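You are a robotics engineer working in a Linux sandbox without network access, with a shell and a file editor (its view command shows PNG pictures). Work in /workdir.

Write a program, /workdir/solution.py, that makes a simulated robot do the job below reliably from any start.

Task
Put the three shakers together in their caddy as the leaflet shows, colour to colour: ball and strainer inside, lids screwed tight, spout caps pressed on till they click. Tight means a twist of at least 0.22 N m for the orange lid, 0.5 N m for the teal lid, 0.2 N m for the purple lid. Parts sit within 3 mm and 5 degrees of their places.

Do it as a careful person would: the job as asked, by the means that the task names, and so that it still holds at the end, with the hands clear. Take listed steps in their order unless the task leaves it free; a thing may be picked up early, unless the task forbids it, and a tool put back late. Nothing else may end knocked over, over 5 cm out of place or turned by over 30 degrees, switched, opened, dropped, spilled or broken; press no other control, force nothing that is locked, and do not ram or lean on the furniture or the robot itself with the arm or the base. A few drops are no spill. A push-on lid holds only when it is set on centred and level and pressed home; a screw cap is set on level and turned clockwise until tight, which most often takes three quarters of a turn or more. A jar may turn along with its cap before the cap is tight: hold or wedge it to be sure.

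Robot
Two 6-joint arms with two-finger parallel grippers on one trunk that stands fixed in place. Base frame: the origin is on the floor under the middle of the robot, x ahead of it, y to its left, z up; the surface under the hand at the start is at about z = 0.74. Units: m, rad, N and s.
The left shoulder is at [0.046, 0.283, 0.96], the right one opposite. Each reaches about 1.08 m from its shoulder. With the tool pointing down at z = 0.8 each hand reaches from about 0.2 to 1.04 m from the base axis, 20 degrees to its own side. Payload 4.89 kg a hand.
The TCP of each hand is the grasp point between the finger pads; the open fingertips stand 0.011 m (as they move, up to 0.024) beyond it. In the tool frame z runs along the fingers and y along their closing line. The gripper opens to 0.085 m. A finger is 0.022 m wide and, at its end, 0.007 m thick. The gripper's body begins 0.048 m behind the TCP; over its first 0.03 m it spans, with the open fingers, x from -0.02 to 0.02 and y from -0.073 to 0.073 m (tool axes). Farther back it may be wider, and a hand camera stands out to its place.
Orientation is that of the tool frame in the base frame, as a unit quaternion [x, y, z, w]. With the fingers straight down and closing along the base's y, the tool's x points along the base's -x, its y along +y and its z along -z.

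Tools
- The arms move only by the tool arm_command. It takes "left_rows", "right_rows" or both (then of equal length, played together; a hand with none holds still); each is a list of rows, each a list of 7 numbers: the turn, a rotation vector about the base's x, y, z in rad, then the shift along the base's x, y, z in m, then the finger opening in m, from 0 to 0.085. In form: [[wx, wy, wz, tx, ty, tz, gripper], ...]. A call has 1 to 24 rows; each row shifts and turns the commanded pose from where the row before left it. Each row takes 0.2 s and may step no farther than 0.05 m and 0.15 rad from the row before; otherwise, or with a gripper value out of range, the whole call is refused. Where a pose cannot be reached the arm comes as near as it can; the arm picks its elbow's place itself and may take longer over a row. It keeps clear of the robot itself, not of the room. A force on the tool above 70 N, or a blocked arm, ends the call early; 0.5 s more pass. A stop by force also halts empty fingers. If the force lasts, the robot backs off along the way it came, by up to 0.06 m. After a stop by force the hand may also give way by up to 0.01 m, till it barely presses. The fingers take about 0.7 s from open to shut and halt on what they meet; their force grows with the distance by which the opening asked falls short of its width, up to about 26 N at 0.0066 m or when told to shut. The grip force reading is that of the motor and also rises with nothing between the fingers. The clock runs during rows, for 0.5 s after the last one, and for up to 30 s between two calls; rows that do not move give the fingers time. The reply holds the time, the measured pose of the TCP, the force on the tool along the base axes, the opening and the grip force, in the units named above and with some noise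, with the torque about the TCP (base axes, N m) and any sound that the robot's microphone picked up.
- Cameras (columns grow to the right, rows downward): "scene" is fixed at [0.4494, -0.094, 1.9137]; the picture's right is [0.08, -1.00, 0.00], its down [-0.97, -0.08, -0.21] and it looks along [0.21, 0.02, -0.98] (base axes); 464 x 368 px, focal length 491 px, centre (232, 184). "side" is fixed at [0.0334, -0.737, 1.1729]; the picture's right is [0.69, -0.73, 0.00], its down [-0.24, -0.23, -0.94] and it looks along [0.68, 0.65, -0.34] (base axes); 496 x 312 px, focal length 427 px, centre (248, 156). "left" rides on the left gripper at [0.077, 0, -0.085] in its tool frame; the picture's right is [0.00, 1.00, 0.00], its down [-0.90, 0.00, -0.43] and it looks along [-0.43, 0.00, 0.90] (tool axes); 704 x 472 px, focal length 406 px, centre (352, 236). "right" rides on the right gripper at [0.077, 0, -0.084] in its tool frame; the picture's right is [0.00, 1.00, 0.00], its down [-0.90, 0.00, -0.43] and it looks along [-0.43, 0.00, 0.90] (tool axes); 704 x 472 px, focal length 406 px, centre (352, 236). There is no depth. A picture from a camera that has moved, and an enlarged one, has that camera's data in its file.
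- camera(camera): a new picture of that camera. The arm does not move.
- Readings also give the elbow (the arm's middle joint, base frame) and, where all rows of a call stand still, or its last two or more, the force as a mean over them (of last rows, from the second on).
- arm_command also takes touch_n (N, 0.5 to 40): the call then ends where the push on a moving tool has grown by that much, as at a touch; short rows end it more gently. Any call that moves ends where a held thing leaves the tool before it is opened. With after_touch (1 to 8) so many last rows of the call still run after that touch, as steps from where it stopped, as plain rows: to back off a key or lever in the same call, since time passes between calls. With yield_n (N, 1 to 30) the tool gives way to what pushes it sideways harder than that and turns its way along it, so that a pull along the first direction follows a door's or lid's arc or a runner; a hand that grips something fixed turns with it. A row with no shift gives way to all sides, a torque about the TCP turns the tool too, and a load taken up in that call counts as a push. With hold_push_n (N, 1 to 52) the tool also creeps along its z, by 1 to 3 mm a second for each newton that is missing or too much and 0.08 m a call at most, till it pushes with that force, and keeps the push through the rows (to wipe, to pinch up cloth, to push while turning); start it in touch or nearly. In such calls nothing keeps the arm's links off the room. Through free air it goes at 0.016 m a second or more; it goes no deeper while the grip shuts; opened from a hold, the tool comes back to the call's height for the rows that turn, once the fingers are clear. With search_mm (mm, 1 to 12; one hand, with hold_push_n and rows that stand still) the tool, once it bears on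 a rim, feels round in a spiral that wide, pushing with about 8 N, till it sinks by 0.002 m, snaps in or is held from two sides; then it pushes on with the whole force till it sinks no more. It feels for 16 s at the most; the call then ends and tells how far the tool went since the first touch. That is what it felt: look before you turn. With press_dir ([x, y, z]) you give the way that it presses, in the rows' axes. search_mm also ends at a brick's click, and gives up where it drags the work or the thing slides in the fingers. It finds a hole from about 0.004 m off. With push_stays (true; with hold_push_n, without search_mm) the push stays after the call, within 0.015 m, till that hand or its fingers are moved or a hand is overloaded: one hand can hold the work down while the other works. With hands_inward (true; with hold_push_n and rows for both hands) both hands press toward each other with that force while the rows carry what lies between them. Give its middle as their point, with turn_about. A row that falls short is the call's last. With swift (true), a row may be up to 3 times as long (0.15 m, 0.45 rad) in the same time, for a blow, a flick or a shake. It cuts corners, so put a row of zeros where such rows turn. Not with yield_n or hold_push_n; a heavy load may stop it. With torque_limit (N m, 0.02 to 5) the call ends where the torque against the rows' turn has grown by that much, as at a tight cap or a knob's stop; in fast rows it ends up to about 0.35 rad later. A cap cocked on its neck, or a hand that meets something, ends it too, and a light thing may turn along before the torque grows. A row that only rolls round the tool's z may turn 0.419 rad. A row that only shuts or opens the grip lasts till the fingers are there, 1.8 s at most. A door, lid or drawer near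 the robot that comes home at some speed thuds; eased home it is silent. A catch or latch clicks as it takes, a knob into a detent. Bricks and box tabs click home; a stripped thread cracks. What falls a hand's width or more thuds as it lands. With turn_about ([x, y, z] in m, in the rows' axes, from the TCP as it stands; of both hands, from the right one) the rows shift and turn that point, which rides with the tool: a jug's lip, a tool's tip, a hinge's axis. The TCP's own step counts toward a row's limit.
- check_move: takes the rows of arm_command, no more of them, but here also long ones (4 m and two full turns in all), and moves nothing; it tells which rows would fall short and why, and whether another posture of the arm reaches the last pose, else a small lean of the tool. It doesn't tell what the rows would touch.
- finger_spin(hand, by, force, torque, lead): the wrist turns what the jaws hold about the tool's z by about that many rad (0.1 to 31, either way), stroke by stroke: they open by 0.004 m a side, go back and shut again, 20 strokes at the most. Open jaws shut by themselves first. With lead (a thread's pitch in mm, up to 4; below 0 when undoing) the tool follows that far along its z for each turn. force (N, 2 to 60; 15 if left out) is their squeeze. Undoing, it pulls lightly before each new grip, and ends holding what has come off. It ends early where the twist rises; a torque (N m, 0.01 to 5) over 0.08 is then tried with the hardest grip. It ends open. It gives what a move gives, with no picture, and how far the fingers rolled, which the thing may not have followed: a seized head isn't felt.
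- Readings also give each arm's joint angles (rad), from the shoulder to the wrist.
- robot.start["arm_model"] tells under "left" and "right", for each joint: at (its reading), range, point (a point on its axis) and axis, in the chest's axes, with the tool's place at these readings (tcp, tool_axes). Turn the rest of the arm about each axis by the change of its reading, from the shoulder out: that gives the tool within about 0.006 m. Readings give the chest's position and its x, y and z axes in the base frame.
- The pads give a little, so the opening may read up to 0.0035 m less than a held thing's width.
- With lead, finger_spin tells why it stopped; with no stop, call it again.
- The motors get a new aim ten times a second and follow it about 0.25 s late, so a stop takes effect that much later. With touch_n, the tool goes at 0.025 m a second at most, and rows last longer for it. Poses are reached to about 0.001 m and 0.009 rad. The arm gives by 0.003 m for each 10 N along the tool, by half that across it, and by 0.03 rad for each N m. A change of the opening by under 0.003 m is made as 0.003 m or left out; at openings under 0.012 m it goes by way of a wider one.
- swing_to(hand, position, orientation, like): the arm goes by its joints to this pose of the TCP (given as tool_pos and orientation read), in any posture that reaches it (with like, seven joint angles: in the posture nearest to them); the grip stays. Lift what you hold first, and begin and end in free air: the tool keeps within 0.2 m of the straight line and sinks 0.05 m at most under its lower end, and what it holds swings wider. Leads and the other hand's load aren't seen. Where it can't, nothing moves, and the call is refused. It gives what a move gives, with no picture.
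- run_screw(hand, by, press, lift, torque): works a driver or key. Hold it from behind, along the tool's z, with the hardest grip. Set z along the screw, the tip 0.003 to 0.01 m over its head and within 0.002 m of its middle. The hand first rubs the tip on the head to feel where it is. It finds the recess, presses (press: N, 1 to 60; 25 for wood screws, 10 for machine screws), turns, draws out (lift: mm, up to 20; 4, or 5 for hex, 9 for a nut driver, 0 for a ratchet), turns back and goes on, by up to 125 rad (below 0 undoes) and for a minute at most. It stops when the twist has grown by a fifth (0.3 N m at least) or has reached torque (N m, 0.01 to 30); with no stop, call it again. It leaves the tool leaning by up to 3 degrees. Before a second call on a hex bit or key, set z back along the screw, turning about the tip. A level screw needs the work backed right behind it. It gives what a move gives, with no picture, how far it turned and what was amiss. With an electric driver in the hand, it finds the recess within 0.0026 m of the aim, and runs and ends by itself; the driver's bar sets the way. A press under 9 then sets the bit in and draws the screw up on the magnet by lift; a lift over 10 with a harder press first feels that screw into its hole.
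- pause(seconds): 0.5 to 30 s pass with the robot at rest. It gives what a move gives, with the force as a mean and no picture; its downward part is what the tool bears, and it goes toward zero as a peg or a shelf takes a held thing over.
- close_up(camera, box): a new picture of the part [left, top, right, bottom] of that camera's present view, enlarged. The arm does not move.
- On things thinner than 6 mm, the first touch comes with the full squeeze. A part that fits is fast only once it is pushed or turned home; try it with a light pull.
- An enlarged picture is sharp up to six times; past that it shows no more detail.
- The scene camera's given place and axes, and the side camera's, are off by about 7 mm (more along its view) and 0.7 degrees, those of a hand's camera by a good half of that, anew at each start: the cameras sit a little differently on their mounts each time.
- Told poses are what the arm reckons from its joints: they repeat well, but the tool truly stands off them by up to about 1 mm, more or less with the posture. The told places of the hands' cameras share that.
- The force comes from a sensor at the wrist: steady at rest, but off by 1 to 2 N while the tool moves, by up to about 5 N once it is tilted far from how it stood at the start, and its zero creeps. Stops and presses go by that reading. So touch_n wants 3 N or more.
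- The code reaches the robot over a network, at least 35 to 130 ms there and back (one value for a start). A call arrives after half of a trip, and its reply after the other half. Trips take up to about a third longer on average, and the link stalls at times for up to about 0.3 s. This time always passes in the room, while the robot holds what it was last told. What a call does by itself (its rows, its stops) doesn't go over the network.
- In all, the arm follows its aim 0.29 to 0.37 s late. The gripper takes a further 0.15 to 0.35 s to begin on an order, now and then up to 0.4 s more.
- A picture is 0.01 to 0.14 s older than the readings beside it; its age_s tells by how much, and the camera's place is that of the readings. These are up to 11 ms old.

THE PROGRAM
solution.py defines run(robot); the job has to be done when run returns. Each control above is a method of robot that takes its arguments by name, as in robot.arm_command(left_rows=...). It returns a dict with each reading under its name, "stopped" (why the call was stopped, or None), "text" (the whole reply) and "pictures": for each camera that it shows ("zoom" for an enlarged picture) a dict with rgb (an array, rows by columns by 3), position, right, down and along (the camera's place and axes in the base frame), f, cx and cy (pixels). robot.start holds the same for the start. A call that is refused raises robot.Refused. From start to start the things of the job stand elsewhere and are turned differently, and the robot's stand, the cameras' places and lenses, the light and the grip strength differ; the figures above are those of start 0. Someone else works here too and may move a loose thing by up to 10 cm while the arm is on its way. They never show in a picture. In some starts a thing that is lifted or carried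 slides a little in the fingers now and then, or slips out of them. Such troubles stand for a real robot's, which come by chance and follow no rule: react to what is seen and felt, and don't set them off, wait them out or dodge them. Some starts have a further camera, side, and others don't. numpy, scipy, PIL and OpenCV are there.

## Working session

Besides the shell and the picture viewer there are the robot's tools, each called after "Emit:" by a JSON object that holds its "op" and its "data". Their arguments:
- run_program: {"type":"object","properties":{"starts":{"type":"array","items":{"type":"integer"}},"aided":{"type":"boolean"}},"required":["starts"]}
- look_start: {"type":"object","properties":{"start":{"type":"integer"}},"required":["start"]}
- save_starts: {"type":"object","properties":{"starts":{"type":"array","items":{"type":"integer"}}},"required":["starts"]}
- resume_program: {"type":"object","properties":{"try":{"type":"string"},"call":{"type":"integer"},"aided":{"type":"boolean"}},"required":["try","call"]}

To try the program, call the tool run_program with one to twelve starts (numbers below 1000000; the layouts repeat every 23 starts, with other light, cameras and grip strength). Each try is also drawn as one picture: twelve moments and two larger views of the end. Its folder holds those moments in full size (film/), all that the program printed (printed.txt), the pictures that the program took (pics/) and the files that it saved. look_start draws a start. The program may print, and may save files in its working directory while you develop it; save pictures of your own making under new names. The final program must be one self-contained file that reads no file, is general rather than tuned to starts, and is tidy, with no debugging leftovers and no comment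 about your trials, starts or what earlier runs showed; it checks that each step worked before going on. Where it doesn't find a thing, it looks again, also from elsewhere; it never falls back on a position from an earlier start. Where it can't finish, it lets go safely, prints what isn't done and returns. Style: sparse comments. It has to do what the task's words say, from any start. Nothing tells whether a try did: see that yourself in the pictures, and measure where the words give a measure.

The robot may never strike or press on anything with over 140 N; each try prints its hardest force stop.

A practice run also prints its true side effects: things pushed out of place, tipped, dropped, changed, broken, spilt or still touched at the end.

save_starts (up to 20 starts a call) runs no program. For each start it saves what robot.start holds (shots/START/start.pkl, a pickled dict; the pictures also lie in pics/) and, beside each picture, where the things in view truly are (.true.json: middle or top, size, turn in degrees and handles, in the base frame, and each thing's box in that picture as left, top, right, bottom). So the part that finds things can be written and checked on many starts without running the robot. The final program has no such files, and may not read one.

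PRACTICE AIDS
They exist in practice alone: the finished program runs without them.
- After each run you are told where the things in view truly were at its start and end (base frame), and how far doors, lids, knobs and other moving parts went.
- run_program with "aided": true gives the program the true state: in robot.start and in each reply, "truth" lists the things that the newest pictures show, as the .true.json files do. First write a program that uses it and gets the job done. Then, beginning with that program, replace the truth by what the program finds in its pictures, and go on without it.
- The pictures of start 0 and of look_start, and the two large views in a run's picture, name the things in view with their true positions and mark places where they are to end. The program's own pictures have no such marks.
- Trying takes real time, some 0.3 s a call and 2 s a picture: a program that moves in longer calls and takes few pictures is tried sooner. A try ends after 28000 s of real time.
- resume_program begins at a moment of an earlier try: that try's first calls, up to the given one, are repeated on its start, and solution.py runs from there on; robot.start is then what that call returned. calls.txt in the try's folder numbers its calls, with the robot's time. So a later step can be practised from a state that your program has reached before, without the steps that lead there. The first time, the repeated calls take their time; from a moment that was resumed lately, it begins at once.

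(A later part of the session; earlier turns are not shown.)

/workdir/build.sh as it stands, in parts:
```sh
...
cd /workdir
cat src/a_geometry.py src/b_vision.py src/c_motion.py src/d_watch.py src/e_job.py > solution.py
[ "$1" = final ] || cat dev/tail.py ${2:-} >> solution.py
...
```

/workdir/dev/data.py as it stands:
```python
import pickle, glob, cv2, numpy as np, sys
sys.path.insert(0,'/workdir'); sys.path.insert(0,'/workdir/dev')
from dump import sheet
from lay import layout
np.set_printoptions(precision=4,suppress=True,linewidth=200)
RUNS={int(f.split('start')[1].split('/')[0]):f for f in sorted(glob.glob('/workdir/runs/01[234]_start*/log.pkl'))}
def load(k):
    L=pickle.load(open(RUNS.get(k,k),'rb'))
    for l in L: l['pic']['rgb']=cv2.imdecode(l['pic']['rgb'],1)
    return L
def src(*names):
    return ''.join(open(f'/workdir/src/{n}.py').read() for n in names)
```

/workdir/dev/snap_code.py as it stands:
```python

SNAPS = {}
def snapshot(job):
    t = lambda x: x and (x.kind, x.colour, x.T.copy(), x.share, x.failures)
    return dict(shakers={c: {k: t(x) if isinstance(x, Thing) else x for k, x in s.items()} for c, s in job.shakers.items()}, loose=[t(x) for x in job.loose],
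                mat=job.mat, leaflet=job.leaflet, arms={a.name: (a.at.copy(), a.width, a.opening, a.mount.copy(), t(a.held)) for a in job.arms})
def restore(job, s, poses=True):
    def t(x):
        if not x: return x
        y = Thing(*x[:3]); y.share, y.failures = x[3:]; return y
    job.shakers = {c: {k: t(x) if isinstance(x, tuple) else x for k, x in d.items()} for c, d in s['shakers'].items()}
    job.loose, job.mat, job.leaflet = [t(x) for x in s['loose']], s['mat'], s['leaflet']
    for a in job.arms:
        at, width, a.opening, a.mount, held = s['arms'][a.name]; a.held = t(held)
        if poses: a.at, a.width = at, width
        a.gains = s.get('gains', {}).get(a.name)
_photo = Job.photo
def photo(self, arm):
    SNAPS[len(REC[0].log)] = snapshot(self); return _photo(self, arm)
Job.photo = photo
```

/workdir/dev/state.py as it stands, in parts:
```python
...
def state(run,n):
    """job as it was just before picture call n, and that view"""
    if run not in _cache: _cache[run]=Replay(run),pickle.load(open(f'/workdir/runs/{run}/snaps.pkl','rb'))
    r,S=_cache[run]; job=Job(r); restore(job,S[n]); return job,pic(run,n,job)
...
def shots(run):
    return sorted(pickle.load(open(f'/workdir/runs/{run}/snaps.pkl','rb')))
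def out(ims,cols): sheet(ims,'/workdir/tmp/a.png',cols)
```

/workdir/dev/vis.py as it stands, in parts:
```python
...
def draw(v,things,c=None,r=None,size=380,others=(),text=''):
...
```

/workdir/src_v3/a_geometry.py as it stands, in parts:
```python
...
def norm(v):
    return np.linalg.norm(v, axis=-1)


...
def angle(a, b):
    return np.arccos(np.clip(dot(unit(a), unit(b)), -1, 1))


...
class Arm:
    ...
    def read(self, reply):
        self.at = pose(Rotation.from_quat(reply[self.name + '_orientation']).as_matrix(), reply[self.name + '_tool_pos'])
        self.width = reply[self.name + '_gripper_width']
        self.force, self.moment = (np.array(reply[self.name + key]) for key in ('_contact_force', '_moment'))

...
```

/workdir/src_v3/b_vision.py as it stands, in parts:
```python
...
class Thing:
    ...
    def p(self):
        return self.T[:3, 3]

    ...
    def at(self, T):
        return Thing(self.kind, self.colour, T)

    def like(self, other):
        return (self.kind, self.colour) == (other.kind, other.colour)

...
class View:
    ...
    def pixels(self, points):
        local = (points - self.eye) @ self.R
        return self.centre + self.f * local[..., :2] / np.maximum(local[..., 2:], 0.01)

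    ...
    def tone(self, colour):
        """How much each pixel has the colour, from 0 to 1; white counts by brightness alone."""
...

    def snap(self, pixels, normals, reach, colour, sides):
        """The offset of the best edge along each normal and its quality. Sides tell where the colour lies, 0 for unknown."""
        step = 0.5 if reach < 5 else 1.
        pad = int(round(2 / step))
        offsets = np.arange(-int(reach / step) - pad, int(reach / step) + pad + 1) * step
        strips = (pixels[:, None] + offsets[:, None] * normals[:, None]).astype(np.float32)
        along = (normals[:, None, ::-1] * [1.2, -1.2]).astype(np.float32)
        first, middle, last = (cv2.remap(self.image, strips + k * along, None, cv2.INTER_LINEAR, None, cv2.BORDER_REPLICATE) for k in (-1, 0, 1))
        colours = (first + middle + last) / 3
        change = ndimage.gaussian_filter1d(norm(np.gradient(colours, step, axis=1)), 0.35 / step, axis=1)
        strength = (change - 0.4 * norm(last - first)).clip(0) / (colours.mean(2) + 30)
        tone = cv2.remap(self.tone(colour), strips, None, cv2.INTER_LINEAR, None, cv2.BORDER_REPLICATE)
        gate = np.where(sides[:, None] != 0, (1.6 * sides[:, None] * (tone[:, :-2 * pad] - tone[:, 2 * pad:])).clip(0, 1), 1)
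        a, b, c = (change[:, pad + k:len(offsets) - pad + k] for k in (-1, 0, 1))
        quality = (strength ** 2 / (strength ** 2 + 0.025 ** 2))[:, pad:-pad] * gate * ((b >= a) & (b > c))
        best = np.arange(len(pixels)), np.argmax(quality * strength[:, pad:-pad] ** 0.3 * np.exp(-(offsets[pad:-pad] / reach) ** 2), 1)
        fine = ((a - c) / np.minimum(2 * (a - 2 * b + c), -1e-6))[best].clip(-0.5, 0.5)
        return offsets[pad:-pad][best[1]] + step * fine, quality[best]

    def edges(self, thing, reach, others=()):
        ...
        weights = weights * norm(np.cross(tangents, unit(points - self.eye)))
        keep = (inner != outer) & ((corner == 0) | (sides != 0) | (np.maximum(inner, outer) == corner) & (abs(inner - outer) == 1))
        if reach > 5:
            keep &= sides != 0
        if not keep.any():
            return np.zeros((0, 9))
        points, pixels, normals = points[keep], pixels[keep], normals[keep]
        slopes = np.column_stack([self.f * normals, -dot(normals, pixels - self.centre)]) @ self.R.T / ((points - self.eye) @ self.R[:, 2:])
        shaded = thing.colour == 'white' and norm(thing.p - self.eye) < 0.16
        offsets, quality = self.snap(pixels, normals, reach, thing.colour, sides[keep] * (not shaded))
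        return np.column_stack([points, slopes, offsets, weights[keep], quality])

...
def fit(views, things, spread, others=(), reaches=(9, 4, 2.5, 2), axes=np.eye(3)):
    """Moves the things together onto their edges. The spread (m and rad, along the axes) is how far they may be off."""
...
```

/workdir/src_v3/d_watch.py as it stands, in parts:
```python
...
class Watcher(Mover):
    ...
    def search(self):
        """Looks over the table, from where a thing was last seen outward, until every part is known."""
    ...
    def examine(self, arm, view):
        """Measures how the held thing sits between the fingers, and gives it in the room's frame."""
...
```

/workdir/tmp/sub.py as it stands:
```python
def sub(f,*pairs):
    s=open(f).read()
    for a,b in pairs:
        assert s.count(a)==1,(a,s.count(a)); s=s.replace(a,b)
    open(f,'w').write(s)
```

```bash
cd /workdir; python - <<'E'
import pickle,numpy as np
L=pickle.load(open('/workdir/runs/022_start261/log.pkl','rb'))
for n in list(range(477,485))+list(range(528,543)):
    name,k,r=L[n]
    if name=='arm_command': print(n,np.round(r['right_tool_pos'],4),np.round(r['right_contact_force'],1),r['right_gripper_width'],'snap' in r['text'])
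print(L[530][2]['text'])
L=pickle.load(open('/workdir/runs/022_start263/log.pkl','rb'))
for n in list(range(545,560)):
    name,k,r=L[n]
    if name=='arm_command': print(n,np.round(r['right_tool_pos'],4),np.round(r['right_orientation'],3),np.round(r['right_contact_force'],1),r['right_gripper_width'],r['stopped'])
E
cat > tmp/t9.py <<'E'
import sys; sys.path.insert(0,'/workdir/dev')
from state import *
run='022_start263'; ims=[]
for n in (528,547,555,560):
    job,v=state(run,n)
    ims.append(cv2.resize(v.image.astype(np.uint8)[150:472,150:554],None,fx=1.5,fy=1.5,interpolation=cv2.INTER_CUBIC))
out(ims,2)
E
python -c "
import sys; sys.path.insert(0,'/workdir/dev')
from state import *
print([n for n in shots('022_start263') if n>520])"; grep -n "def drawer" -A16 dev/replay.py
```

```text
478 [ 0.6388 -0.1221  0.9303] [-1.3  0.5 -0.1] 0.0255 False
479 [ 0.6392 -0.1222  0.9129] [-1.3  0.1  0.9] 0.0255 False
480 [ 0.6393 -0.1222  0.9127] [-1.3  0.   3.8] 0.0255 False
481 [ 0.6395 -0.1221  0.9126] [-1.7 -0.3  6.2] 0.0255 False
482 [ 0.6398 -0.1218  0.9124] [-1.9  0.2  8.4] 0.0255 False
483 [ 0.6395 -0.1223  0.9114] [-1.3  0.3 10.8] 0.0255 True
484 [ 0.6392 -0.122   0.9116] [-0.5  0.2  0.1] 0.0255 False
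529 [ 0.6449 -0.2201  0.9296] [-0.4  0.   0.1] 0.0253 False
530 [ 0.6453 -0.2201  0.9138] [ 0.  -0.4 -0.9] 0.0253 True
531 [ 0.6454 -0.22    0.9135] [-0.8 -0.1  1.3] 0.0253 False
532 [ 0.6455 -0.2201  0.9135] [-1.1 -0.1  5.1] 0.0253 False
533 [ 0.6457 -0.22    0.9134] [-1.5  0.1  7.6] 0.0253 False
534 [ 0.6459 -0.2203  0.9135] [-2.   0.  12.4] 0.0253 False
535 [ 0.6457 -0.2203  0.9134] [-2.1  0.3 15.1] 0.0253 False
536 [ 0.6459 -0.2202  0.9132] [-2.6  0.  19.9] 0.0253 False
537 [ 0.6456 -0.2202  0.913 ] [-1.9  0.3 21.6] 0.0253 False
538 [ 0.6462 -0.22    0.9117] [-2.2 -0.2 22. ] 0.0253 False
539 [ 0.6458 -0.22    0.91  ] [-1.9  0.  23.1] 0.0253 False
540 [ 0.6458 -0.2201  0.9099] [-1.5  0.2 26.7] 0.0253 False
541 [ 0.6448 -0.22    0.9108] [ 0.8  0.3 -1.2] 0.0253 False
542 [ 0.6448 -0.2201  0.9121] [-0.2 -0.2  0.8] 0.0367 False
t: 920.5
left_tool_pos: [0.3602, 0.5401, 1.0805]
left_orientation: [0.001, 1.0, -0.001, -0.003]
left_contact_force: [-0.4, 0.1, 0.4]
left_moment: [-0.03, -0.03, 0.0]
left_gripper_width: 0.0851
left_grip_force: 0.2
left_joint angles: [-0.805, -0.478, 0.0, 2.086, 1.602, 1.574, -0.806]
left_elbow: [-0.0709, 0.2739, 1.3369]
right_tool_pos: [0.6453, -0.2201, 0.9138]
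right_orientation: [0.256, 0.948, 0.045, -0.184]
right_contact_force: [0.0, -0.4, -0.9]
right_moment: [-0.01, -0.18, -0.03]
right_gripper_width: 0.0253
right_grip_force: 27.7
right_joint angles: [0.033, 0.529, 0.0, 1.45, 1.649, 1.381, 0.529]
right_elbow: [0.2741, -0.406, 1.327]
right joints allow a turn about the tool's z of: [2.443, -3.491]
chest position: [0.0001, 0.0002, 0.96]
chest axes: [[1.0, 0.0, -0.0001], [0.0, 1.0, 0.0], [0.0001, 0.0, 1.0]]
heard: snap
stopped in row 8 (right hand): the force on the tool changed by as much as was asked; the commanded pose now lies on the row's line, as far along as the tool got
545 [ 0.5582 -0.2028  0.9491] [ 0.213  0.969 -0.024  0.125] [ 0.4  0.5 -1. ] 0.042 None
546 [ 0.6038 -0.2484  0.9973] [-0.678  0.732  0.069 -0.015] [-0.4  0.6 -0.7] 0.042 None
547 [ 0.6896 -0.2761  0.8446] [ 0.924 -0.342 -0.162 -0.061] [-1.  -0.3  0.2] 0.042 None
549 [ 0.6858 -0.2732  0.8298] [ 0.927 -0.334 -0.161 -0.059] [-0.9 -0.5  0.1] 0.042 None
550 [ 0.6715 -0.2606  0.7788] [ 0.926 -0.334 -0.165 -0.06 ] [-0.9  0.2  0.3] 0.042 None
551 [ 0.6715 -0.2606  0.7788] [ 0.926 -0.334 -0.165 -0.06 ] [-1.   0.   0.3] 0.0252 None
552 [ 0.6716 -0.2609  0.8385] [ 0.926 -0.334 -0.165 -0.06 ] [-0.6 -0.6 -0.5] 0.0252 None
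553 [ 0.6545 -0.2     1.0348] [-0.431  0.9   -0.006  0.062] [ 0.   0.3 -1.1] 0.0252 None
554 [ 0.6251 -0.1711  0.9577] [-0.002  0.984  0.001  0.176] [-0.2  1.  -1.1] 0.0252 None
556 [ 0.5925 -0.1708  0.9286] [-0.001  0.982 -0.001  0.188] [-0.1  1.  -0.6] 0.0252 None
557 [ 0.593  -0.1708  0.9265] [-0.002  0.982 -0.001  0.188] [ 0.4  1.  -0.5] 0.0252 stopped in row 3 (right hand): the force on the tool changed by as much as was asked; the commanded pose now lies on the row's line, as far along as the tool got
558 [ 0.5921 -0.1713  0.9498] [-0.001  0.982  0.002  0.191] [ 0.   1.2 -2. ] 0.0252 None
559 [ 0.6271 -0.1714  0.9539] [-0.001  0.982  0.002  0.191] [-0.4  1.3 -1. ] 0.0252 None
[522, 528, 540, 542, 544, 548, 555, 560, 565, 570, 582, 584, 587, 593, 605, 607, 609]
32:def drawer(G):
33-    s=open('/workdir/dev/vis.py').read(); exec(s[s.index('def draw'):].replace('v.rgb.copy()','v.image.clip(0,255).astype(np.uint8)'),G); return G['draw']
34-sys.path.insert(0,'/workdir'); from dump import sheet
```

```bash
cd /workdir; sed -n '/def draw/,$p' dev/vis.py | head -20; cat > tmp/t9.py <<'E'
import sys; sys.path.insert(0,'/workdir/dev')
from state import *
run='022_start263'; ims=[]
for n in (528,548,555,560):
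    job,v=state(run,n)
    ims.append(cv2.resize(v.image.astype(np.uint8)[150:472,150:554],None,fx=1.6,fy=1.6,interpolation=cv2.INTER_CUBIC))
    if job.right.held: print(n,job.right.held.T[:3,3],job.right.held.axis)
out(ims,2)
E
python tmp/t9.py
```

```text
def draw(v,things,c=None,r=None,size=380,others=(),text=''):
    if c is None: s=1.; M=np.array([[1.,0,0],[0,1,0]]); wh=tuple(v.size)
    else:
        u=v.pixels(np.array(c)); s=size/(2*r*v.f/norm(c-v.eye)); M=np.array([[s,0,size/2-s*u[0]],[0,s,size/2-s*u[1]]]); wh=(size,size)
    im=v.rgb.copy(); im[(v.fingers>0)&(cv2.erode(v.fingers,np.ones((3,3)))==0)]=(255,0,255)
    im=cv2.warpAffine(im,M,tuple(map(int,wh)),flags=cv2.INTER_CUBIC)
    for t in things:
        R=v.edges(t,2,[*others,*things])
        for p,row in zip(v.pixels(R[:,:3])@M[:,:2].T+M[:,2],R):
            sup=row[8]*np.exp(-.5*(row[6]/.8)**2)
            cv2.circle(im,tuple(int(x*8) for x in p),10 if row[7]==1 else 6,(0,255,0) if sup>.4 else (255,0,0),-1,cv2.LINE_AA,3)
    cv2.putText(im,text,(3,12),0,.42,(255,255,0),1,cv2.LINE_AA)
    return im
528 [0.0007 0.     0.0188] [-0.0023  0.     -1.    ]
555 [0.0016 0.     0.022 ] [-0.3457 -0.     -0.9383]
560 [0.0029 0.0002 0.0185] [-0.3734  0.0024 -0.9277]
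```

View /workdir/tmp/a.png

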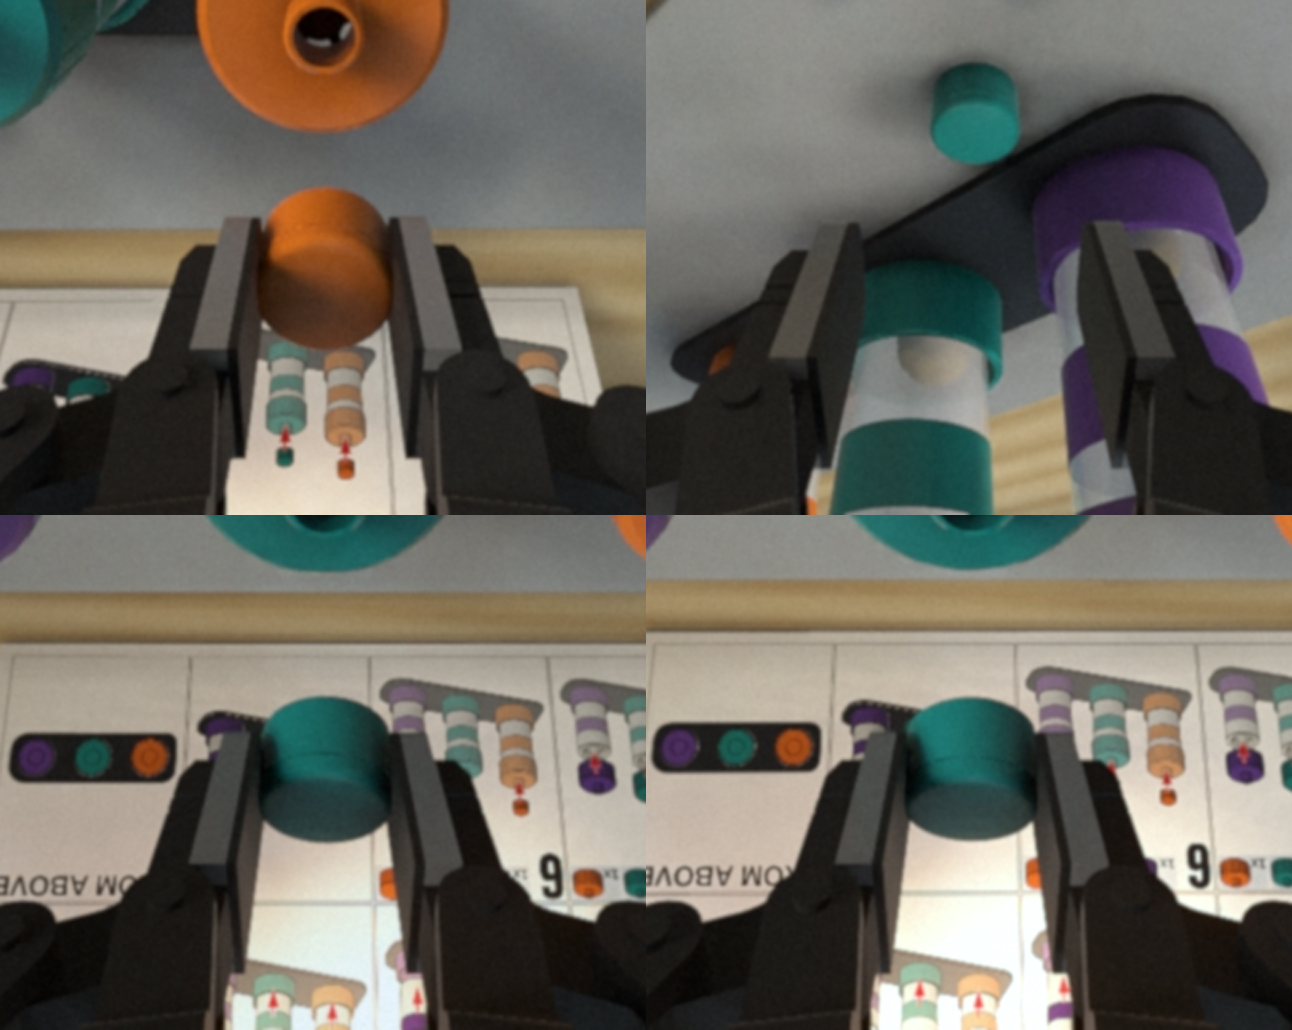

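```bash
cd /workdir; cat > tmp/t9.py <<'E'
import sys; sys.path.insert(0,'/workdir/dev')
from state import *
run='022_start263'; ims=[]
for n in (555,):
    job,v=state(run,n); arm=job.right
    t0=arm.held.at(arm.at@arm.held.T)
    ims.append(draw(v,[t0],t0.p,.022,text='prior'))
    print(fit([v],[t0.at(t0.T)],(1e-5,)*6,(),(2,)))
    t=job.examine(arm,v); ims.append(draw(v,[t],t0.p,.022,text='fit'))
    print(t.share,arm.held.p,arm.held.axis)
    im=v.image.copy(); v.image=np.repeat(v.tone('teal')[...,None]*255,3,2); ims.append(draw(v,[],t0.p,.022,text='tone')); v.image=im
    u=v.pixels(t0.p).astype(int); print(v.image[u[1]-50:u[1]+60:8,u[0]])
out(ims,3)
E
python tmp/t9.py
```

```text
0.05452916130458752
0.4135237028097824 [0.0029 0.0002 0.0185] [-0.3734  0.0024 -0.9277]
[[185.0601 175.074  162.1041]
 [ 23.3931  94.4406  89.5012]
 [ 25.0583  96.5661  92.0467]
 [ 24.1882  95.0296  91.3111]
 [ 26.6343  96.5191  91.9434]
 [ 18.8702  84.8171  78.8722]
 [ 24.272  100.5595  94.3954]
 [ 35.084   80.1078  78.9383]
 [ 34.1407  62.1475  62.0261]
 [ 39.2563  60.3232  60.7098]
 [ 38.3079  59.5314  59.3652]
 [ 45.3347  64.9005  63.0043]
 [172.9432 162.6693 150.5742]
 [214.7032 202.2446 186.4922]]
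```

View /workdir/tmp/a.png

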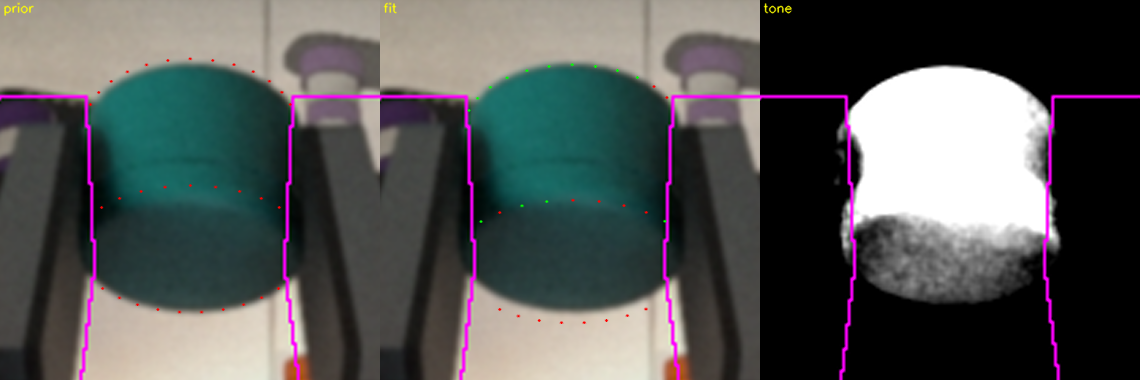

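```bash
cd /workdir; ls runs | cut -d_ -f1 | sort | uniq -c | tr '\n' ' '; nproc; cat > tmp/t10.py <<'E'
import sys; sys.path.insert(0,'/workdir/dev')
from state import *
import state as st, glob, os, re
from multiprocessing import Pool
if len(sys.argv)>1: exec(open(sys.argv[1]).read(), sys.modules['state'].__dict__)
def one(run):
    res=[]
    S=pickle.load(open(f'/workdir/runs/{run}/snaps.pkl','rb'))
    for n in sorted(S):
        if not any(a[4] for a in S[n]['arms'].values()): continue
        job,v=state(run,n); arm=v.arm
        if not arm.held: continue
        prior=arm.held.T.copy()
        try: t=job.examine(arm,v)
        except Exception as e: res.append((run,n,arm.held.kind,arm.held.colour,0,np.zeros(3),None,0)); continue
        near=[x for x in v.truth or () if t.kind in x['name'].split()[-1] and norm(t.p-x['centre'])<.03]
        res.append((run,n,t.kind,t.colour,t.share,(arm.held.p-prior[:3,3])*1000,(t.p-near[0]['centre'])*1000 if near else None,np.degrees(angle(prior[:3,2],arm.held.axis))))
    return res
runs=sorted(os.path.basename(os.path.dirname(f)) for f in glob.glob('/workdir/runs/0*/snaps.pkl') if re.search(r'/0(1[56]|2[1-9]|3)',f))
with Pool(8) as p: R=sum(p.map(one,runs),[])
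for kind in ('cup','ball','strainer','lid','cap'):
    r=[x for x in R if x[2]==kind]; sh=np.array([x[4] for x in r]); e=np.array([x[6] for x in r if x[6] is not None]); m=np.array([x[5] for x in r])
    print(kind,len(r),'share',np.percentile(sh,[0,5,25,50]).round(2),'err xy',np.percentile(norm(e[:,:2]),[50,90,100]).round(1),'z',np.percentile(abs(e[:,2]),[50,90,100]).round(1),'moved',np.percentile(norm(m),[50,90,100]).round(1))
for x in R:
    if x[4]<.5 or norm(x[5])>3.5 or x[6] is not None and norm(x[6])>3: print(*x[:4],f'{x[4]:.2f}',x[5].round(1),None if x[6] is None else x[6].round(1),f'{x[7]:.1f}')
E
time OMP_NUM_THREADS=1 python tmp/t10.py
```

```text
      1 003       1 004       1 005       1 006       1 007       1 008       1 009       1 010       1 011       2 012      10 013       1 014      12 015      12 016       1 020      12 021      12 022 2
cup 180 share [0.   0.44 0.68 0.73] err xy [1.2 1.9 4.2] z [0.3 0.9 3.1] moved [0.8 1.3 7.5]
ball 155 share [0.4  0.44 0.51 0.58] err xy [0.7 1.5 4.4] z [0.6 2.6 6.6] moved [ 0.7  2.3 10.8]
strainer 159 share [0.55 0.6  0.65 0.68] err xy [1.1 1.7 2.3] z [0.3 0.7 1.2] moved [0.9 1.5 3.7]
lid 151 share [0.45 0.61 0.7  0.75] err xy [0.6 1.4 2.1] z [0.3 0.8 1.5] moved [ 0.5  0.9 13.2]
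cap 395 share [0.   0.46 0.57 0.68] err xy [0.8 1.5 6.8] z [0.5 1.2 7.4] moved [ 0.7  2.8 11.3]
015_start0 272 lid purple 0.45 [ 1.1  0.2 -1.3] [-1.7 -1.2  1.2] 2.8
015_start0 552 cap teal 0.48 [ 1.1 -0.3 -1.2] [-1.2 -0.9  0.4] 0.7
015_start0 556 cap teal 0.49 [-0.1 -0.3 -0.1] [-0.  -0.8  0.1] 0.3
015_start0 596 cap teal 0.48 [ 0.7 -0.4 -0.1] [-0.9 -1.1  0.3] 0.3
015_start0 608 cap teal 0.48 [ 0.  -0.2 -0.4] [ 0.3 -0.4 -0.3] 0.5
015_start0 701 cap teal 0.49 [ 1.5  0.  -1.6] [-1.5 -0.3  1.2] 3.5
015_start0 705 cap teal 0.48 [ 0.6 -0.2 -0.5] [-0.3 -0.1  0.5] 0.5
015_start0 740 cap teal 0.48 [ 0.2 -0.3  0.2] [-0.6 -0.5 -0.4] 0.3
015_start0 744 cap teal 0.50 [ 0.2 -0.3 -0.1] [-0.6 -1.1  0.1] 0.1
015_start0 804 cap teal 0.79 [-0.1 -0.5 -3.6] [-0.1 -0.3 -0.6] 0.2
015_start0 814 cap teal 0.44 [ 0.3 -0.1 -3.6] [ 0.1 -0.7 -0.5] 0.4
015_start0 816 cap teal 0.81 [ 0.  -0.2 -3.7] [ 0.7 -0.3 -1. ] 0.3
015_start0 818 cap teal 0.46 [ 0.2  0.3 -0.3] [ 0.1 -0.1  0. ] 0.6
015_start0 825 cap teal 0.41 [ 1.   0.3 -1.2] [-0.6 -1.   0.9] 0.8
015_start0 894 cap teal 0.61 [ 6.3  1.6 -9.2] [-3.3 -6.   7.4] 5.5
015_start1 97 cup teal 0.44 [ 0.5 -0.3 -0.4] [ 0.6 -1.8 -0.1] 0.8
015_start1 99 cup teal 0.75 [ 1.2 -0.6 -7.4] [-0.1 -0.8  0.2] 0.8
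015_start1 133 cup orange 0.41 [ 0.3 -0.3 -0.8] [-0.1 -2.   0.1] 1.2
015_start1 151 cup orange 0.44 [ 0.5 -0.7 -0. ] [-0.3 -2.2  0.7] 1.2
015_start1 169 cup orange 0.42 [ 0.3 -0.5 -0.7] [ 0.5 -1.7  0.4] 1.0
015_start1 187 cup orange 0.41 [-0.3 -0.8 -0.7] [ 0.1 -1.3 -0.1] 0.7
015_start10 82 cup orange 0.33 [ 1.  -0.1 -1.2] [-4.1 -1.   0.6] 0.5
015_start10 551 cap purple 0.49 [ 0.2 -0.6  1.5] [-0.4 -0.7 -1.2] 3.8
015_start10 559 cap purple 0.47 [ 0.1 -0.1  1. ] [-1.4 -0.9 -0.5] 2.9
015_start10 594 cap purple 0.48 [-0.7 -0.1  1. ] [-1.6 -0.1 -1. ] 6.6
015_start10 598 cap purple 0.47 [-0.2 -0.4  1.3] [-0.8  0.  -0.6] 0.9
015_start10 673 cap purple 0.50 [-0.5 -0.7  1.7] [-0.5 -0.8 -2. ] 0.4
015_start10 700 cap purple 0.50 [-0.2 -0.5  1.2] [-1.6 -0.5 -0.5] 3.2
015_start10 704 cap purple 0.46 [-1.  -0.2  2. ] [-0.5 -0.6 -1.9] 3.4
015_start10 708 cap purple 0.48 [ 0.7 -0.5 -0.4] [-1.4 -0.6 -0.4] 3.1
015_start10 712 cap purple 0.49 [-1.  -0.1  1.8] [-0.7 -0.4 -1.3] 3.5
015_start10 739 cap purple 0.50 [-0.6 -0.4  1.1] [-0.7 -0.5 -0.5] 1.4
015_start11 86 cup purple 0.75 [ 0.2  0.4 -6.2] [ 0.8  1.2 -1. ] 0.5
015_start11 164 cup orange 0.43 [ 0.6  0.8 -0.2] [1.1 1.  0. ] 0.8
015_start11 182 cup orange 0.44 [-0.4  0.5  1. ] [ 2.4  0.8 -0.2] 1.3
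015_start11 200 cup orange 0.32 [-0.3  0.   4.1] [ 3.4 -1.2 -2.5] 0.4
015_start21 149 ball yellow 0.47 [ 0.4 -0.3  0.1] [-1.4 -0.1  1. ] 0.0
015_start3 104 ball yellow 0.51 [ 2.2  0.8 -4. ] [-3.   0.1  3.5] 0.2
015_start3 106 ball yellow 0.41 [-5.4 -0.1  9.4] [ 3.4 -0.2 -5. ] 0.0
015_start3 127 ball yellow 0.49 [-2.6  0.3  4.4] [ 2.7 -0.2 -5.2] 0.0
015_start3 148 ball yellow 0.46 [ 0.1 -0.2 -0.7] [-0.6 -0.1  0.5] 0.0
015_start3 533 cap teal 0.44 [ 0.1 -0.1  0. ] [ 0.6 -0.8 -0.6] 0.9
015_start4 63 cup teal 0.75 [ 0.3 -0.5 -6.2] [-0.6  0.9  0.2] 0.1
015_start4 146 ball yellow 0.63 [-1.4 -0.2  1.8] [ 0.9  0.6 -2.8] 20.0
015_start4 234 lid purple 0.73 [ 0.4 -0.3 -4.4] [ 0.3 -0.8  0.1] 1.5
015_start5 73 cup purple 0.57 [ 1.2 -0.3 -2.7] [-1.7 -1.4  3.1] 1.1
015_start5 94 cup orange 0.00 [0. 0. 0.] None 0.0
015_start6 112 ball yellow 0.43 [0.4 0.3 0.7] [ 0.   0.6 -0.6] 0.0
015_start6 131 ball yellow 0.47 [-0.2 -0.2  0.6] [ 0.  -0.5 -0.4] 0.0
015_start6 154 ball yellow 0.49 [-0.1 -0.4  0.6] [-0.7  0.3 -0.6] 0.0
015_start6 572 cap orange 0.51 [ 0.7 -0.3 -3.5] [ 0.2 -0.1 -0.5] 0.2
015_start6 576 cap orange 0.73 [ 0.4 -0.1 -3.6] [ 0.  -0.1 -0. ] 0.6
015_start6 584 cap orange 0.60 [ 0.6 -0.1 -6.7] [ 0.4  0.5 -0.8] 0.6
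015_start6 595 cap orange 0.71 [ 0.2 -0.1 -7. ] [ 1.2  0.3 -0.3] 0.4
015_start6 601 cap orange 0.45 [ 0.9 -0.3 -9. ] [-0.   0.1  0.3] 0.6
015_start6 617 cap orange 0.71 [ 0.5  0.2 -9.1] [ 0.2  0.4 -0. ] 1.7
015_start6 619 cap orange 0.74 [ 0.3  0.2 -8.7] [-0.2  0.9 -0.6] 0.5
015_start6 621 cap orange 0.74 [ 0.9 -0.  -9.6] [ 0.3 -0.2  0.2] 4.6
015_start6 623 cap orange 0.73 [ 1.2  0.3 -9.4] [ 0.   0.3 -0.1] 4.6
015_start6 625 cap orange 0.72 [ 0.4 -0.  -8.4] [ 0.3  1.  -0.2] 0.6
015_start6 627 cap orange 0.54 [ 1.4  0.2 -9.7] [-0.6 -0.   0.5] 3.3
015_start6 629 cap orange 0.74 [ 0.4  0.2 -8.5] [0.3 0.2 0. ] 0.7
015_start6 631 cap orange 0.69 [ 0.6 -0.1 -8.8] [0.5 0.1 0.1] 1.4
015_start6 633 cap orange 0.75 [ 0.4  0.1 -8.6] [-0.3  0.5 -0.3] 0.7
015_start6 635 cap orange 0.69 [ 0.4  0.2 -8.5] [-0.5 -0.  -0.2] 0.9
015_start6 637 cap orange 0.66 [  1.5   0.4 -10. ] [-0.7 -0.7  0.2] 4.5
015_start6 639 cap orange 0.71 [ 0.4  0.3 -8.6] [ 0.1  0.1 -1.1] 0.3
015_start6 649 cap orange 0.64 [ 0.7  0.2 -9.7] [-0.1 -0.   0.5] 4.8
015_start6 655 cap orange 0.51 [ 0.7  0.3 -9. ] [ 0.  -0.4 -0.4] 1.2
015_start6 671 cap orange 0.73 [ 0.7 -0.2 -9.4] [-0.3 -0.4  0.1] 3.6
015_start6 673 cap orange 0.77 [ 0.6 -0.  -9.3] [ 0.5  0.2 -0. ] 3.4
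015_start6 676 cap orange 0.00 [0. 0. 0.] None 0.0
015_start6 687 cap purple 0.53 [-0.5  0.1 -4.3] [-0.1 -0.4  0.6] 2.2
015_start6 799 cap teal 0.44 [-0.  -0.2  0.1] [-0.3 -0.2 -0.9] 2.8
015_start6 801 cap teal 0.37 [ 3.9 -0.2  1. ] [-1.9 -0.1  1.2] 2.6
015_start6 866 cap teal 0.43 [-0.3  1.2 -0.2] [ 1.2  0.8 -0.9] 4.2
015_start7 125 ball yellow 0.45 [ 0.3  0.2 -0.1] [-0.7  0.5  0.5] 0.1
015_start7 127 ball yellow 0.59 [-0.1  0.4  0.1] [ 1.9  0.7 -3.2] 0.0
015_start9 165 ball yellow 0.42 [-2.7  1.   4.7] [ 0.9  0.4 -3.3] 0.0
015_start9 185 ball yellow 0.46 [-2.5  0.2  2.1] [ 3.2  0.  -3.6] 0.2
015_start9 187 ball yellow 0.48 [-0.6  0.   0.8] [ 4.   0.2 -4.6] 0.0
015_start9 230 strainer white 0.74 [0.  0.4 3.7] [0.4 0.3 0.4] 0.4
015_start9 707 cap orange 0.73 [-1.  -0.1  4.3] None 0.8
015_start9 709 cap orange 0.00 [0. 0. 0.] None 0.0
015_start9 732 cap teal 0.34 [ 6.3 -0.7  4.2] [-4.7 -0.8 -5.1] 4.0
015_start9 736 cap teal 0.00 [0. 0. 0.] None 0.0
015_start9 740 cap teal 0.00 [0. 0. 0.] None 0.0
015_start9 744 cap teal 0.00 [0. 0. 0.] None 0.0
015_start9 768 cap teal 0.42 [ 0.6 -0.1 -0.7] [-1.5  1.1  0.1] 0.2
015_start9 772 cap teal 0.47 [ 0.8  0.1 -0.3] [-1.   0.7 -0.1] 0.4
015_start9 776 cap teal 0.43 [ 1.3 -0.1 -1. ] [-3.   0.1  1.3] 5.5
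015_start9 780 cap teal 0.49 [ 1.1  0.1 -1.3] [-2.8  0.7  1.5] 1.1
016_start1 310 lid teal 0.62 [ 1.  -0.1 13.1] [-0.3  0.5  0. ] 1.9
016_start13 124 ball yellow 0.43 [ 0.4  0.5 -0.7] [-1.3 -0.1  0.1] 0.1
016_start13 144 ball yellow 0.57 [-2.1  0.4  3.7] [ 1.8  0.5 -4.5] 0.2
016_start16 102 ball yellow 0.46 [-0.3  0.4  0.8] [ 0.2  0.6 -0.3] 0.0
016_start16 122 ball yellow 0.48 [-0.1  0.5  0.1] [-0.7  0.2  0.1] 0.1
016_start16 142 ball yellow 0.46 [ 0.5  0.3 -0.5] [-0.1  0.7  1. ] 0.2
016_start19 41 cup orange 0.77 [ 0.1  0.1 -6.6] [-0.8  0.4  0.6] 0.1
016_start20 102 ball yellow 0.41 [-0.9 -0.4  1.2] [ 1.1 -0.8 -0.9] 0.1
016_start20 122 ball yellow 0.41 [-4.2 -0.5  6.7] [ 4.4 -0.6 -6.6] 0.0
016_start20 142 ball yellow 0.45 [-0.6 -0.4 -0.9] [ 0.1 -0.3  0.7] 0.1
021_start22 103 ball yellow 0.48 [0.4 0.6 0.1] None 0.1
021_start22 143 ball yellow 0.49 [-0.2  0.7 -0.3] None 0.2
021_start233 61 cup purple 0.76 [ 0.1  0.3 -4.3] None 0.2
021_start234 124 ball yellow 0.60 [-1.1 -0.7  3.5] None 19.9
021_start251 173 ball yellow 0.46 [ 0.1  0.2 -1.6] None 0.1
022_start254 151 ball yellow 0.47 [ 0.2 -0.  -1.8] None 0.0
022_start254 191 ball yellow 0.46 [ 0.4  0.2 -0.2] None 0.4
022_start260 102 ball yellow 0.48 [-0.2  0.3  0. ] None 0.0
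022_start260 122 ball yellow 0.56 [-2.4  0.4  4.2] None 0.4
022_start263 122 ball yellow 0.45 [-0.3  0.3  0.8] None 0.2
022_start263 142 ball yellow 0.42 [ 1.9  0.2 -2.7] None 0.2
022_start263 162 ball yellow 0.46 [-1.9  0.2  3.8] None 0.0
022_start263 555 cap teal 0.41 [ 1.4  0.2 -3.6] None 1.7
022_start263 560 cap teal 0.38 [ 1.9  0.  -3.6] None 1.5
022_start263 565 cap teal 0.31 [-0.7 -0.3  1.7] None 5.8
022_start263 570 cap teal 0.34 [ 2.   0.1 -3.7] None 1.0
022_start266 104 ball yellow 0.40 [-3.8  0.3  7.1] None 0.0
022_start266 124 ball yellow 0.45 [-0.2  0.2  0.2] None 0.0
022_start266 144 ball yellow 0.48 [-0.   0.2 -0.7] None 0.1
022_start266 266 lid teal 0.49 [ 0.3 -0.3  0.6] None 2.4
022_start267 121 ball yellow 0.48 [ 0.1  0.4 -0.1] None 0.1
022_start267 161 ball yellow 0.48 [-3.4  0.4  5.9] None 0.4
real	0m43.113s
user	1m21.415s
sys	0m3.215s
```

```bash
cd /workdir; cat > tmp/e1.py <<'E'
import sys; sys.path.insert(0,'/workdir/tmp')
from sub import sub
sub('src/b_vision.py',
("""    def snap(self, pixels, normals, reach, colour, sides):
        \"\"\"The offset of the best edge along each normal and its quality. Sides tell where the colour lies, 0 for unknown.\"\"\"""",
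"""    def snap(self, pixels, normals, reach, colour, sides, colourless):
        \"\"\"The offset of the best edge along each normal and its quality. Sides tell where the colour lies, 0 for unknown;
        an edge that lacks the colour there counts by the given share.\"\"\""""),
("tone[:, 2 * pad:])).clip(0, 1), 1)","tone[:, 2 * pad:])).clip(colourless, 1), 1)"),
("""        shaded = thing.colour == 'white' and norm(thing.p - self.eye) < 0.16
        offsets, quality = self.snap(pixels, normals, reach, thing.colour, sides[keep] * (not shaded))
""","""        shaded = norm(thing.p - self.eye) < 0.16
        offsets, quality = self.snap(pixels, normals, reach, thing.colour, sides[keep], shaded * (1 if thing.colour == 'white' else FLOOR))
"""))
E
python tmp/e1.py; sed -i 's/^for x in R:$/for x in R if len(sys.argv)>2 else ():/' tmp/t10.py; for f in 0.5 0.75 1; do echo "FLOOR=$f" > tmp/p.py; echo $f; OMP_NUM_THREADS=1 python tmp/t10.py tmp/p.py; done
```

```text
0.5
cup 180 share [0.   0.57 0.71 0.75] err xy [1.2 1.9 4.2] z [0.3 0.9 2.5] moved [0.8 1.3 7.5]
ball 155 share [0.51 0.58 0.62 0.65] err xy [0.6 1.3 1.9] z [0.5 1.2 2.5] moved [0.7 1.3 4.7]
strainer 159 share [0.55 0.6  0.65 0.68] err xy [1.1 1.7 2.3] z [0.3 0.7 1.2] moved [0.9 1.5 3.7]
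lid 151 share [0.   0.65 0.72 0.76] err xy [0.6 1.3 1.8] z [0.3 0.8 1.5] moved [0.5 0.8 4.5]
cap 395 share [0.   0.53 0.62 0.69] err xy [0.8 1.6 6.7] z [0.5 1.2 7.3] moved [ 0.7  2.8 11.1]
0.75
cup 180 share [0.   0.66 0.73 0.76] err xy [1.2 1.9 4.2] z [0.3 0.9 2.5] moved [0.8 1.4 7.5]
ball 155 share [0.59 0.64 0.7  0.73] err xy [0.6 1.3 1.9] z [0.5 1.1 2.9] moved [0.6 1.6 4.8]
strainer 159 share [0.55 0.6  0.65 0.68] err xy [1.1 1.7 2.3] z [0.3 0.7 1.2] moved [0.9 1.5 3.7]
lid 151 share [0.33 0.69 0.75 0.78] err xy [0.6 1.3 2.6] z [ 0.3  0.8 25.3] moved [ 0.5  0.9 12.3]
cap 395 share [0.   0.58 0.67 0.71] err xy [0.8 1.6 6.7] z [0.5 1.2 7.3] moved [ 0.7  2.8 11.1]
1
cup 180 share [0.   0.71 0.76 0.79] err xy [1.2 1.9 4.2] z [0.3 0.9 2.5] moved [0.8 1.4 7.5]
ball 155 share [0.65 0.72 0.8  0.82] err xy [0.6 1.3 1.9] z [0.5 1.1 1.5] moved [0.7 1.6 4.8]
strainer 159 share [0.55 0.6  0.65 0.68] err xy [1.1 1.7 2.3] z [0.3 0.7 1.2] moved [0.9 1.5 3.7]
lid 151 share [0.43 0.72 0.78 0.8 ] err xy [0.6 1.3 2.8] z [ 0.3  0.8 24.9] moved [ 0.5  0.9 11.9]
cap 395 share [0.   0.64 0.72 0.75] err xy [0.8 1.5 2.8] z [0.5 1.2 2.5] moved [0.7 3.  9.6]
```

```bash
cd /workdir; cp src_v3/b_vision.py src/b_vision.py; cat > tmp/e1.py <<'E'
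import sys; sys.path.insert(0,'/workdir/tmp')
from sub import sub
sub('src/b_vision.py',
("""        shaded = thing.colour == 'white' and norm(thing.p - self.eye) < 0.16
""","""        held = self.arm.held and self.arm.held.like(thing)
        shaded = norm(thing.p - self.eye) < 0.16 and (thing.colour == 'white' or held and reach < 10)
"""))
E
python tmp/e1.py;  sed -i 's/if x\[4\]<.5 or norm(x\[5\])>3.5 or x\[6\] is not None and norm(x\[6\])>3/if x[4]<.58 or x[6] is not None and norm(x[6])>2.7/' tmp/t10.py; echo > tmp/p.py; OMP_NUM_THREADS=1 python tmp/t10.py tmp/p.py 1
```

```text
cup 180 share [0.   0.72 0.76 0.79] err xy [1.1 1.9 4.2] z [0.3 0.9 2.5] moved [0.8 1.3 7.5]
ball 155 share [0.65 0.72 0.8  0.82] err xy [0.6 1.3 1.9] z [0.5 1.1 1.4] moved [0.7 1.6 4.8]
strainer 159 share [0.55 0.6  0.65 0.68] err xy [1.1 1.7 2.3] z [0.3 0.7 1.2] moved [0.9 1.5 3.7]
lid 151 share [0.43 0.73 0.78 0.8 ] err xy [0.6 1.2 2.8] z [ 0.3  0.8 24.9] moved [ 0.5  0.9 11.9]
cap 395 share [0.   0.64 0.72 0.75] err xy [0.8 1.5 3.5] z [0.5 1.2 2.6] moved [0.7 2.8 9.6]
015_start10 82 cup orange 0.33 [ 1.  -0.1 -1.2] [-4.1 -1.   0.6] 0.5
015_start10 208 strainer white 0.55 [ 0.1 -0.5 -1.1] [-1.3 -0.  -0. ] 0.2
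015_start10 229 strainer white 0.55 [ 0.6  0.1 -0.9] [-1.1 -0.7 -0.1] 0.9
015_start11 200 cup orange 0.32 [-0.3  0.   4.1] [ 3.4 -1.2 -2.5] 0.4
015_start11 641 cap purple 0.68 [ 2.2  0.  -2.8] [-2.7  0.1  0.7] 5.2
015_start11 645 cap purple 0.69 [ 2.1 -0.1 -2.5] [-2.8  0.4  0.7] 5.5
015_start5 94 cup orange 0.00 [0. 0. 0.] None 0.0
015_start6 676 cap orange 0.00 [0. 0. 0.] None 0.0
015_start6 801 cap teal 0.55 [ 4.8 -0.1 -1. ] [-3.5 -0.1  2.6] 0.4
015_start7 210 strainer white 0.56 [ 0.  -0.5 -0.1] [ 0.2 -0.7  0.4] 1.0
015_start9 709 cap orange 0.00 [0. 0. 0.] None 0.0
016_start1 310 lid teal 0.43 [ -2.3  -0.1 -11.7] [ 2.6 -1.1 24.9] 7.5
021_start235 196 strainer white 0.58 [0.3 1.5 0.2] None 1.2
```

```bash
cd /workdir; sed -i 's/held and reach < 10/held and reach < 5/' src/b_vision.py; OMP_NUM_THREADS=1 python tmp/t10.py tmp/p.py 1; cat > tmp/t9.py <<'E'
import sys; sys.path.insert(0,'/workdir/dev')
from state import *
ims=[]
for run,n in (('022_start263',555),('016_start1',310),('015_start10',82),('015_start11',200)):
    job,v=state(run,n); arm=v.arm
    t0=arm.held.at(arm.at@arm.held.T)
    t=job.examine(arm,v); ims.append(draw(v,[t],t0.p,.025 if t.kind=='cap' else .06,text='fit'))
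    print(t.share,arm.held.p,arm.held.axis)
out(ims,4)
E
python tmp/t9.py
```

```text
cup 180 share [0.   0.72 0.76 0.79] err xy [1.2 1.9 4.2] z [0.3 0.9 2.5] moved [0.8 1.3 7.5]
ball 155 share [0.53 0.72 0.8  0.82] err xy [0.6 1.3 1.9] z [0.5 1.2 1.5] moved [0.7 1.8 4.8]
strainer 159 share [0.55 0.6  0.65 0.68] err xy [1.1 1.7 2.3] z [0.3 0.7 1.2] moved [0.9 1.5 3.7]
lid 151 share [0.51 0.71 0.77 0.8 ] err xy [0.6 1.2 1.8] z [0.3 0.8 1.6] moved [ 0.5  0.9 11.7]
cap 395 share [0.   0.64 0.72 0.75] err xy [0.8 1.5 6.8] z [0.5 1.2 7.4] moved [ 0.7  2.7 11.3]
015_start0 894 cap teal 0.61 [ 6.3  1.6 -9.2] [-3.3 -6.   7.4] 5.5
015_start10 82 cup orange 0.33 [ 1.  -0.1 -1.2] [-4.1 -1.   0.6] 0.5
015_start10 208 strainer white 0.55 [ 0.1 -0.5 -1.1] [-1.3 -0.  -0. ] 0.2
015_start10 229 strainer white 0.55 [ 0.6  0.1 -0.9] [-1.1 -0.7 -0.1] 0.9
015_start11 200 cup orange 0.32 [-0.3  0.   4.1] [ 3.4 -1.2 -2.5] 0.4
015_start3 104 ball yellow 0.53 [ 0.8  0.9 -1.6] [-1.5  0.2  1.1] 0.2
015_start5 94 cup orange 0.00 [0. 0. 0.] None 0.0
015_start6 676 cap orange 0.00 [0. 0. 0.] None 0.0
015_start6 801 cap teal 0.58 [ 5.1 -0.2 -1.6] [-4.1 -0.2  3. ] 0.4
015_start6 848 cap teal 0.81 [-2.2  0.9  2.5] [ 2.5  2.1 -2. ] 7.4
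015_start7 210 strainer white 0.56 [ 0.  -0.5 -0.1] [ 0.2 -0.7  0.4] 1.0
015_start9 709 cap orange 0.00 [0. 0. 0.] None 0.0
015_start9 776 cap teal 0.61 [ 0.9 -0.1 -0.7] [-2.5  0.1  1. ] 4.2
016_start1 310 lid teal 0.51 [ 1.4  0.  11.7] [-0.6  0.7  1.5] 1.6
016_start16 528 cap purple 0.74 [-0.8  0.   0.6] [ 2.6 -0.1 -1.1] 1.4
021_start235 196 strainer white 0.58 [0.3 1.5 0.2] None 1.2
0.7174509601685481 [0.0011 0.0002 0.0221] [-0.4098 -0.003  -0.9122]
0.5146419562743297 [0.0018 0.     0.0153] [ 0.0274  0.0016 -0.9996]
0.3294132041784801 [-0.0243 -0.0001  0.0376] [ 0.6441 -0.006  -0.7649]
0.32019237225836517 [-0.026   0.      0.0424] [ 0.648   0.002  -0.7616]
```

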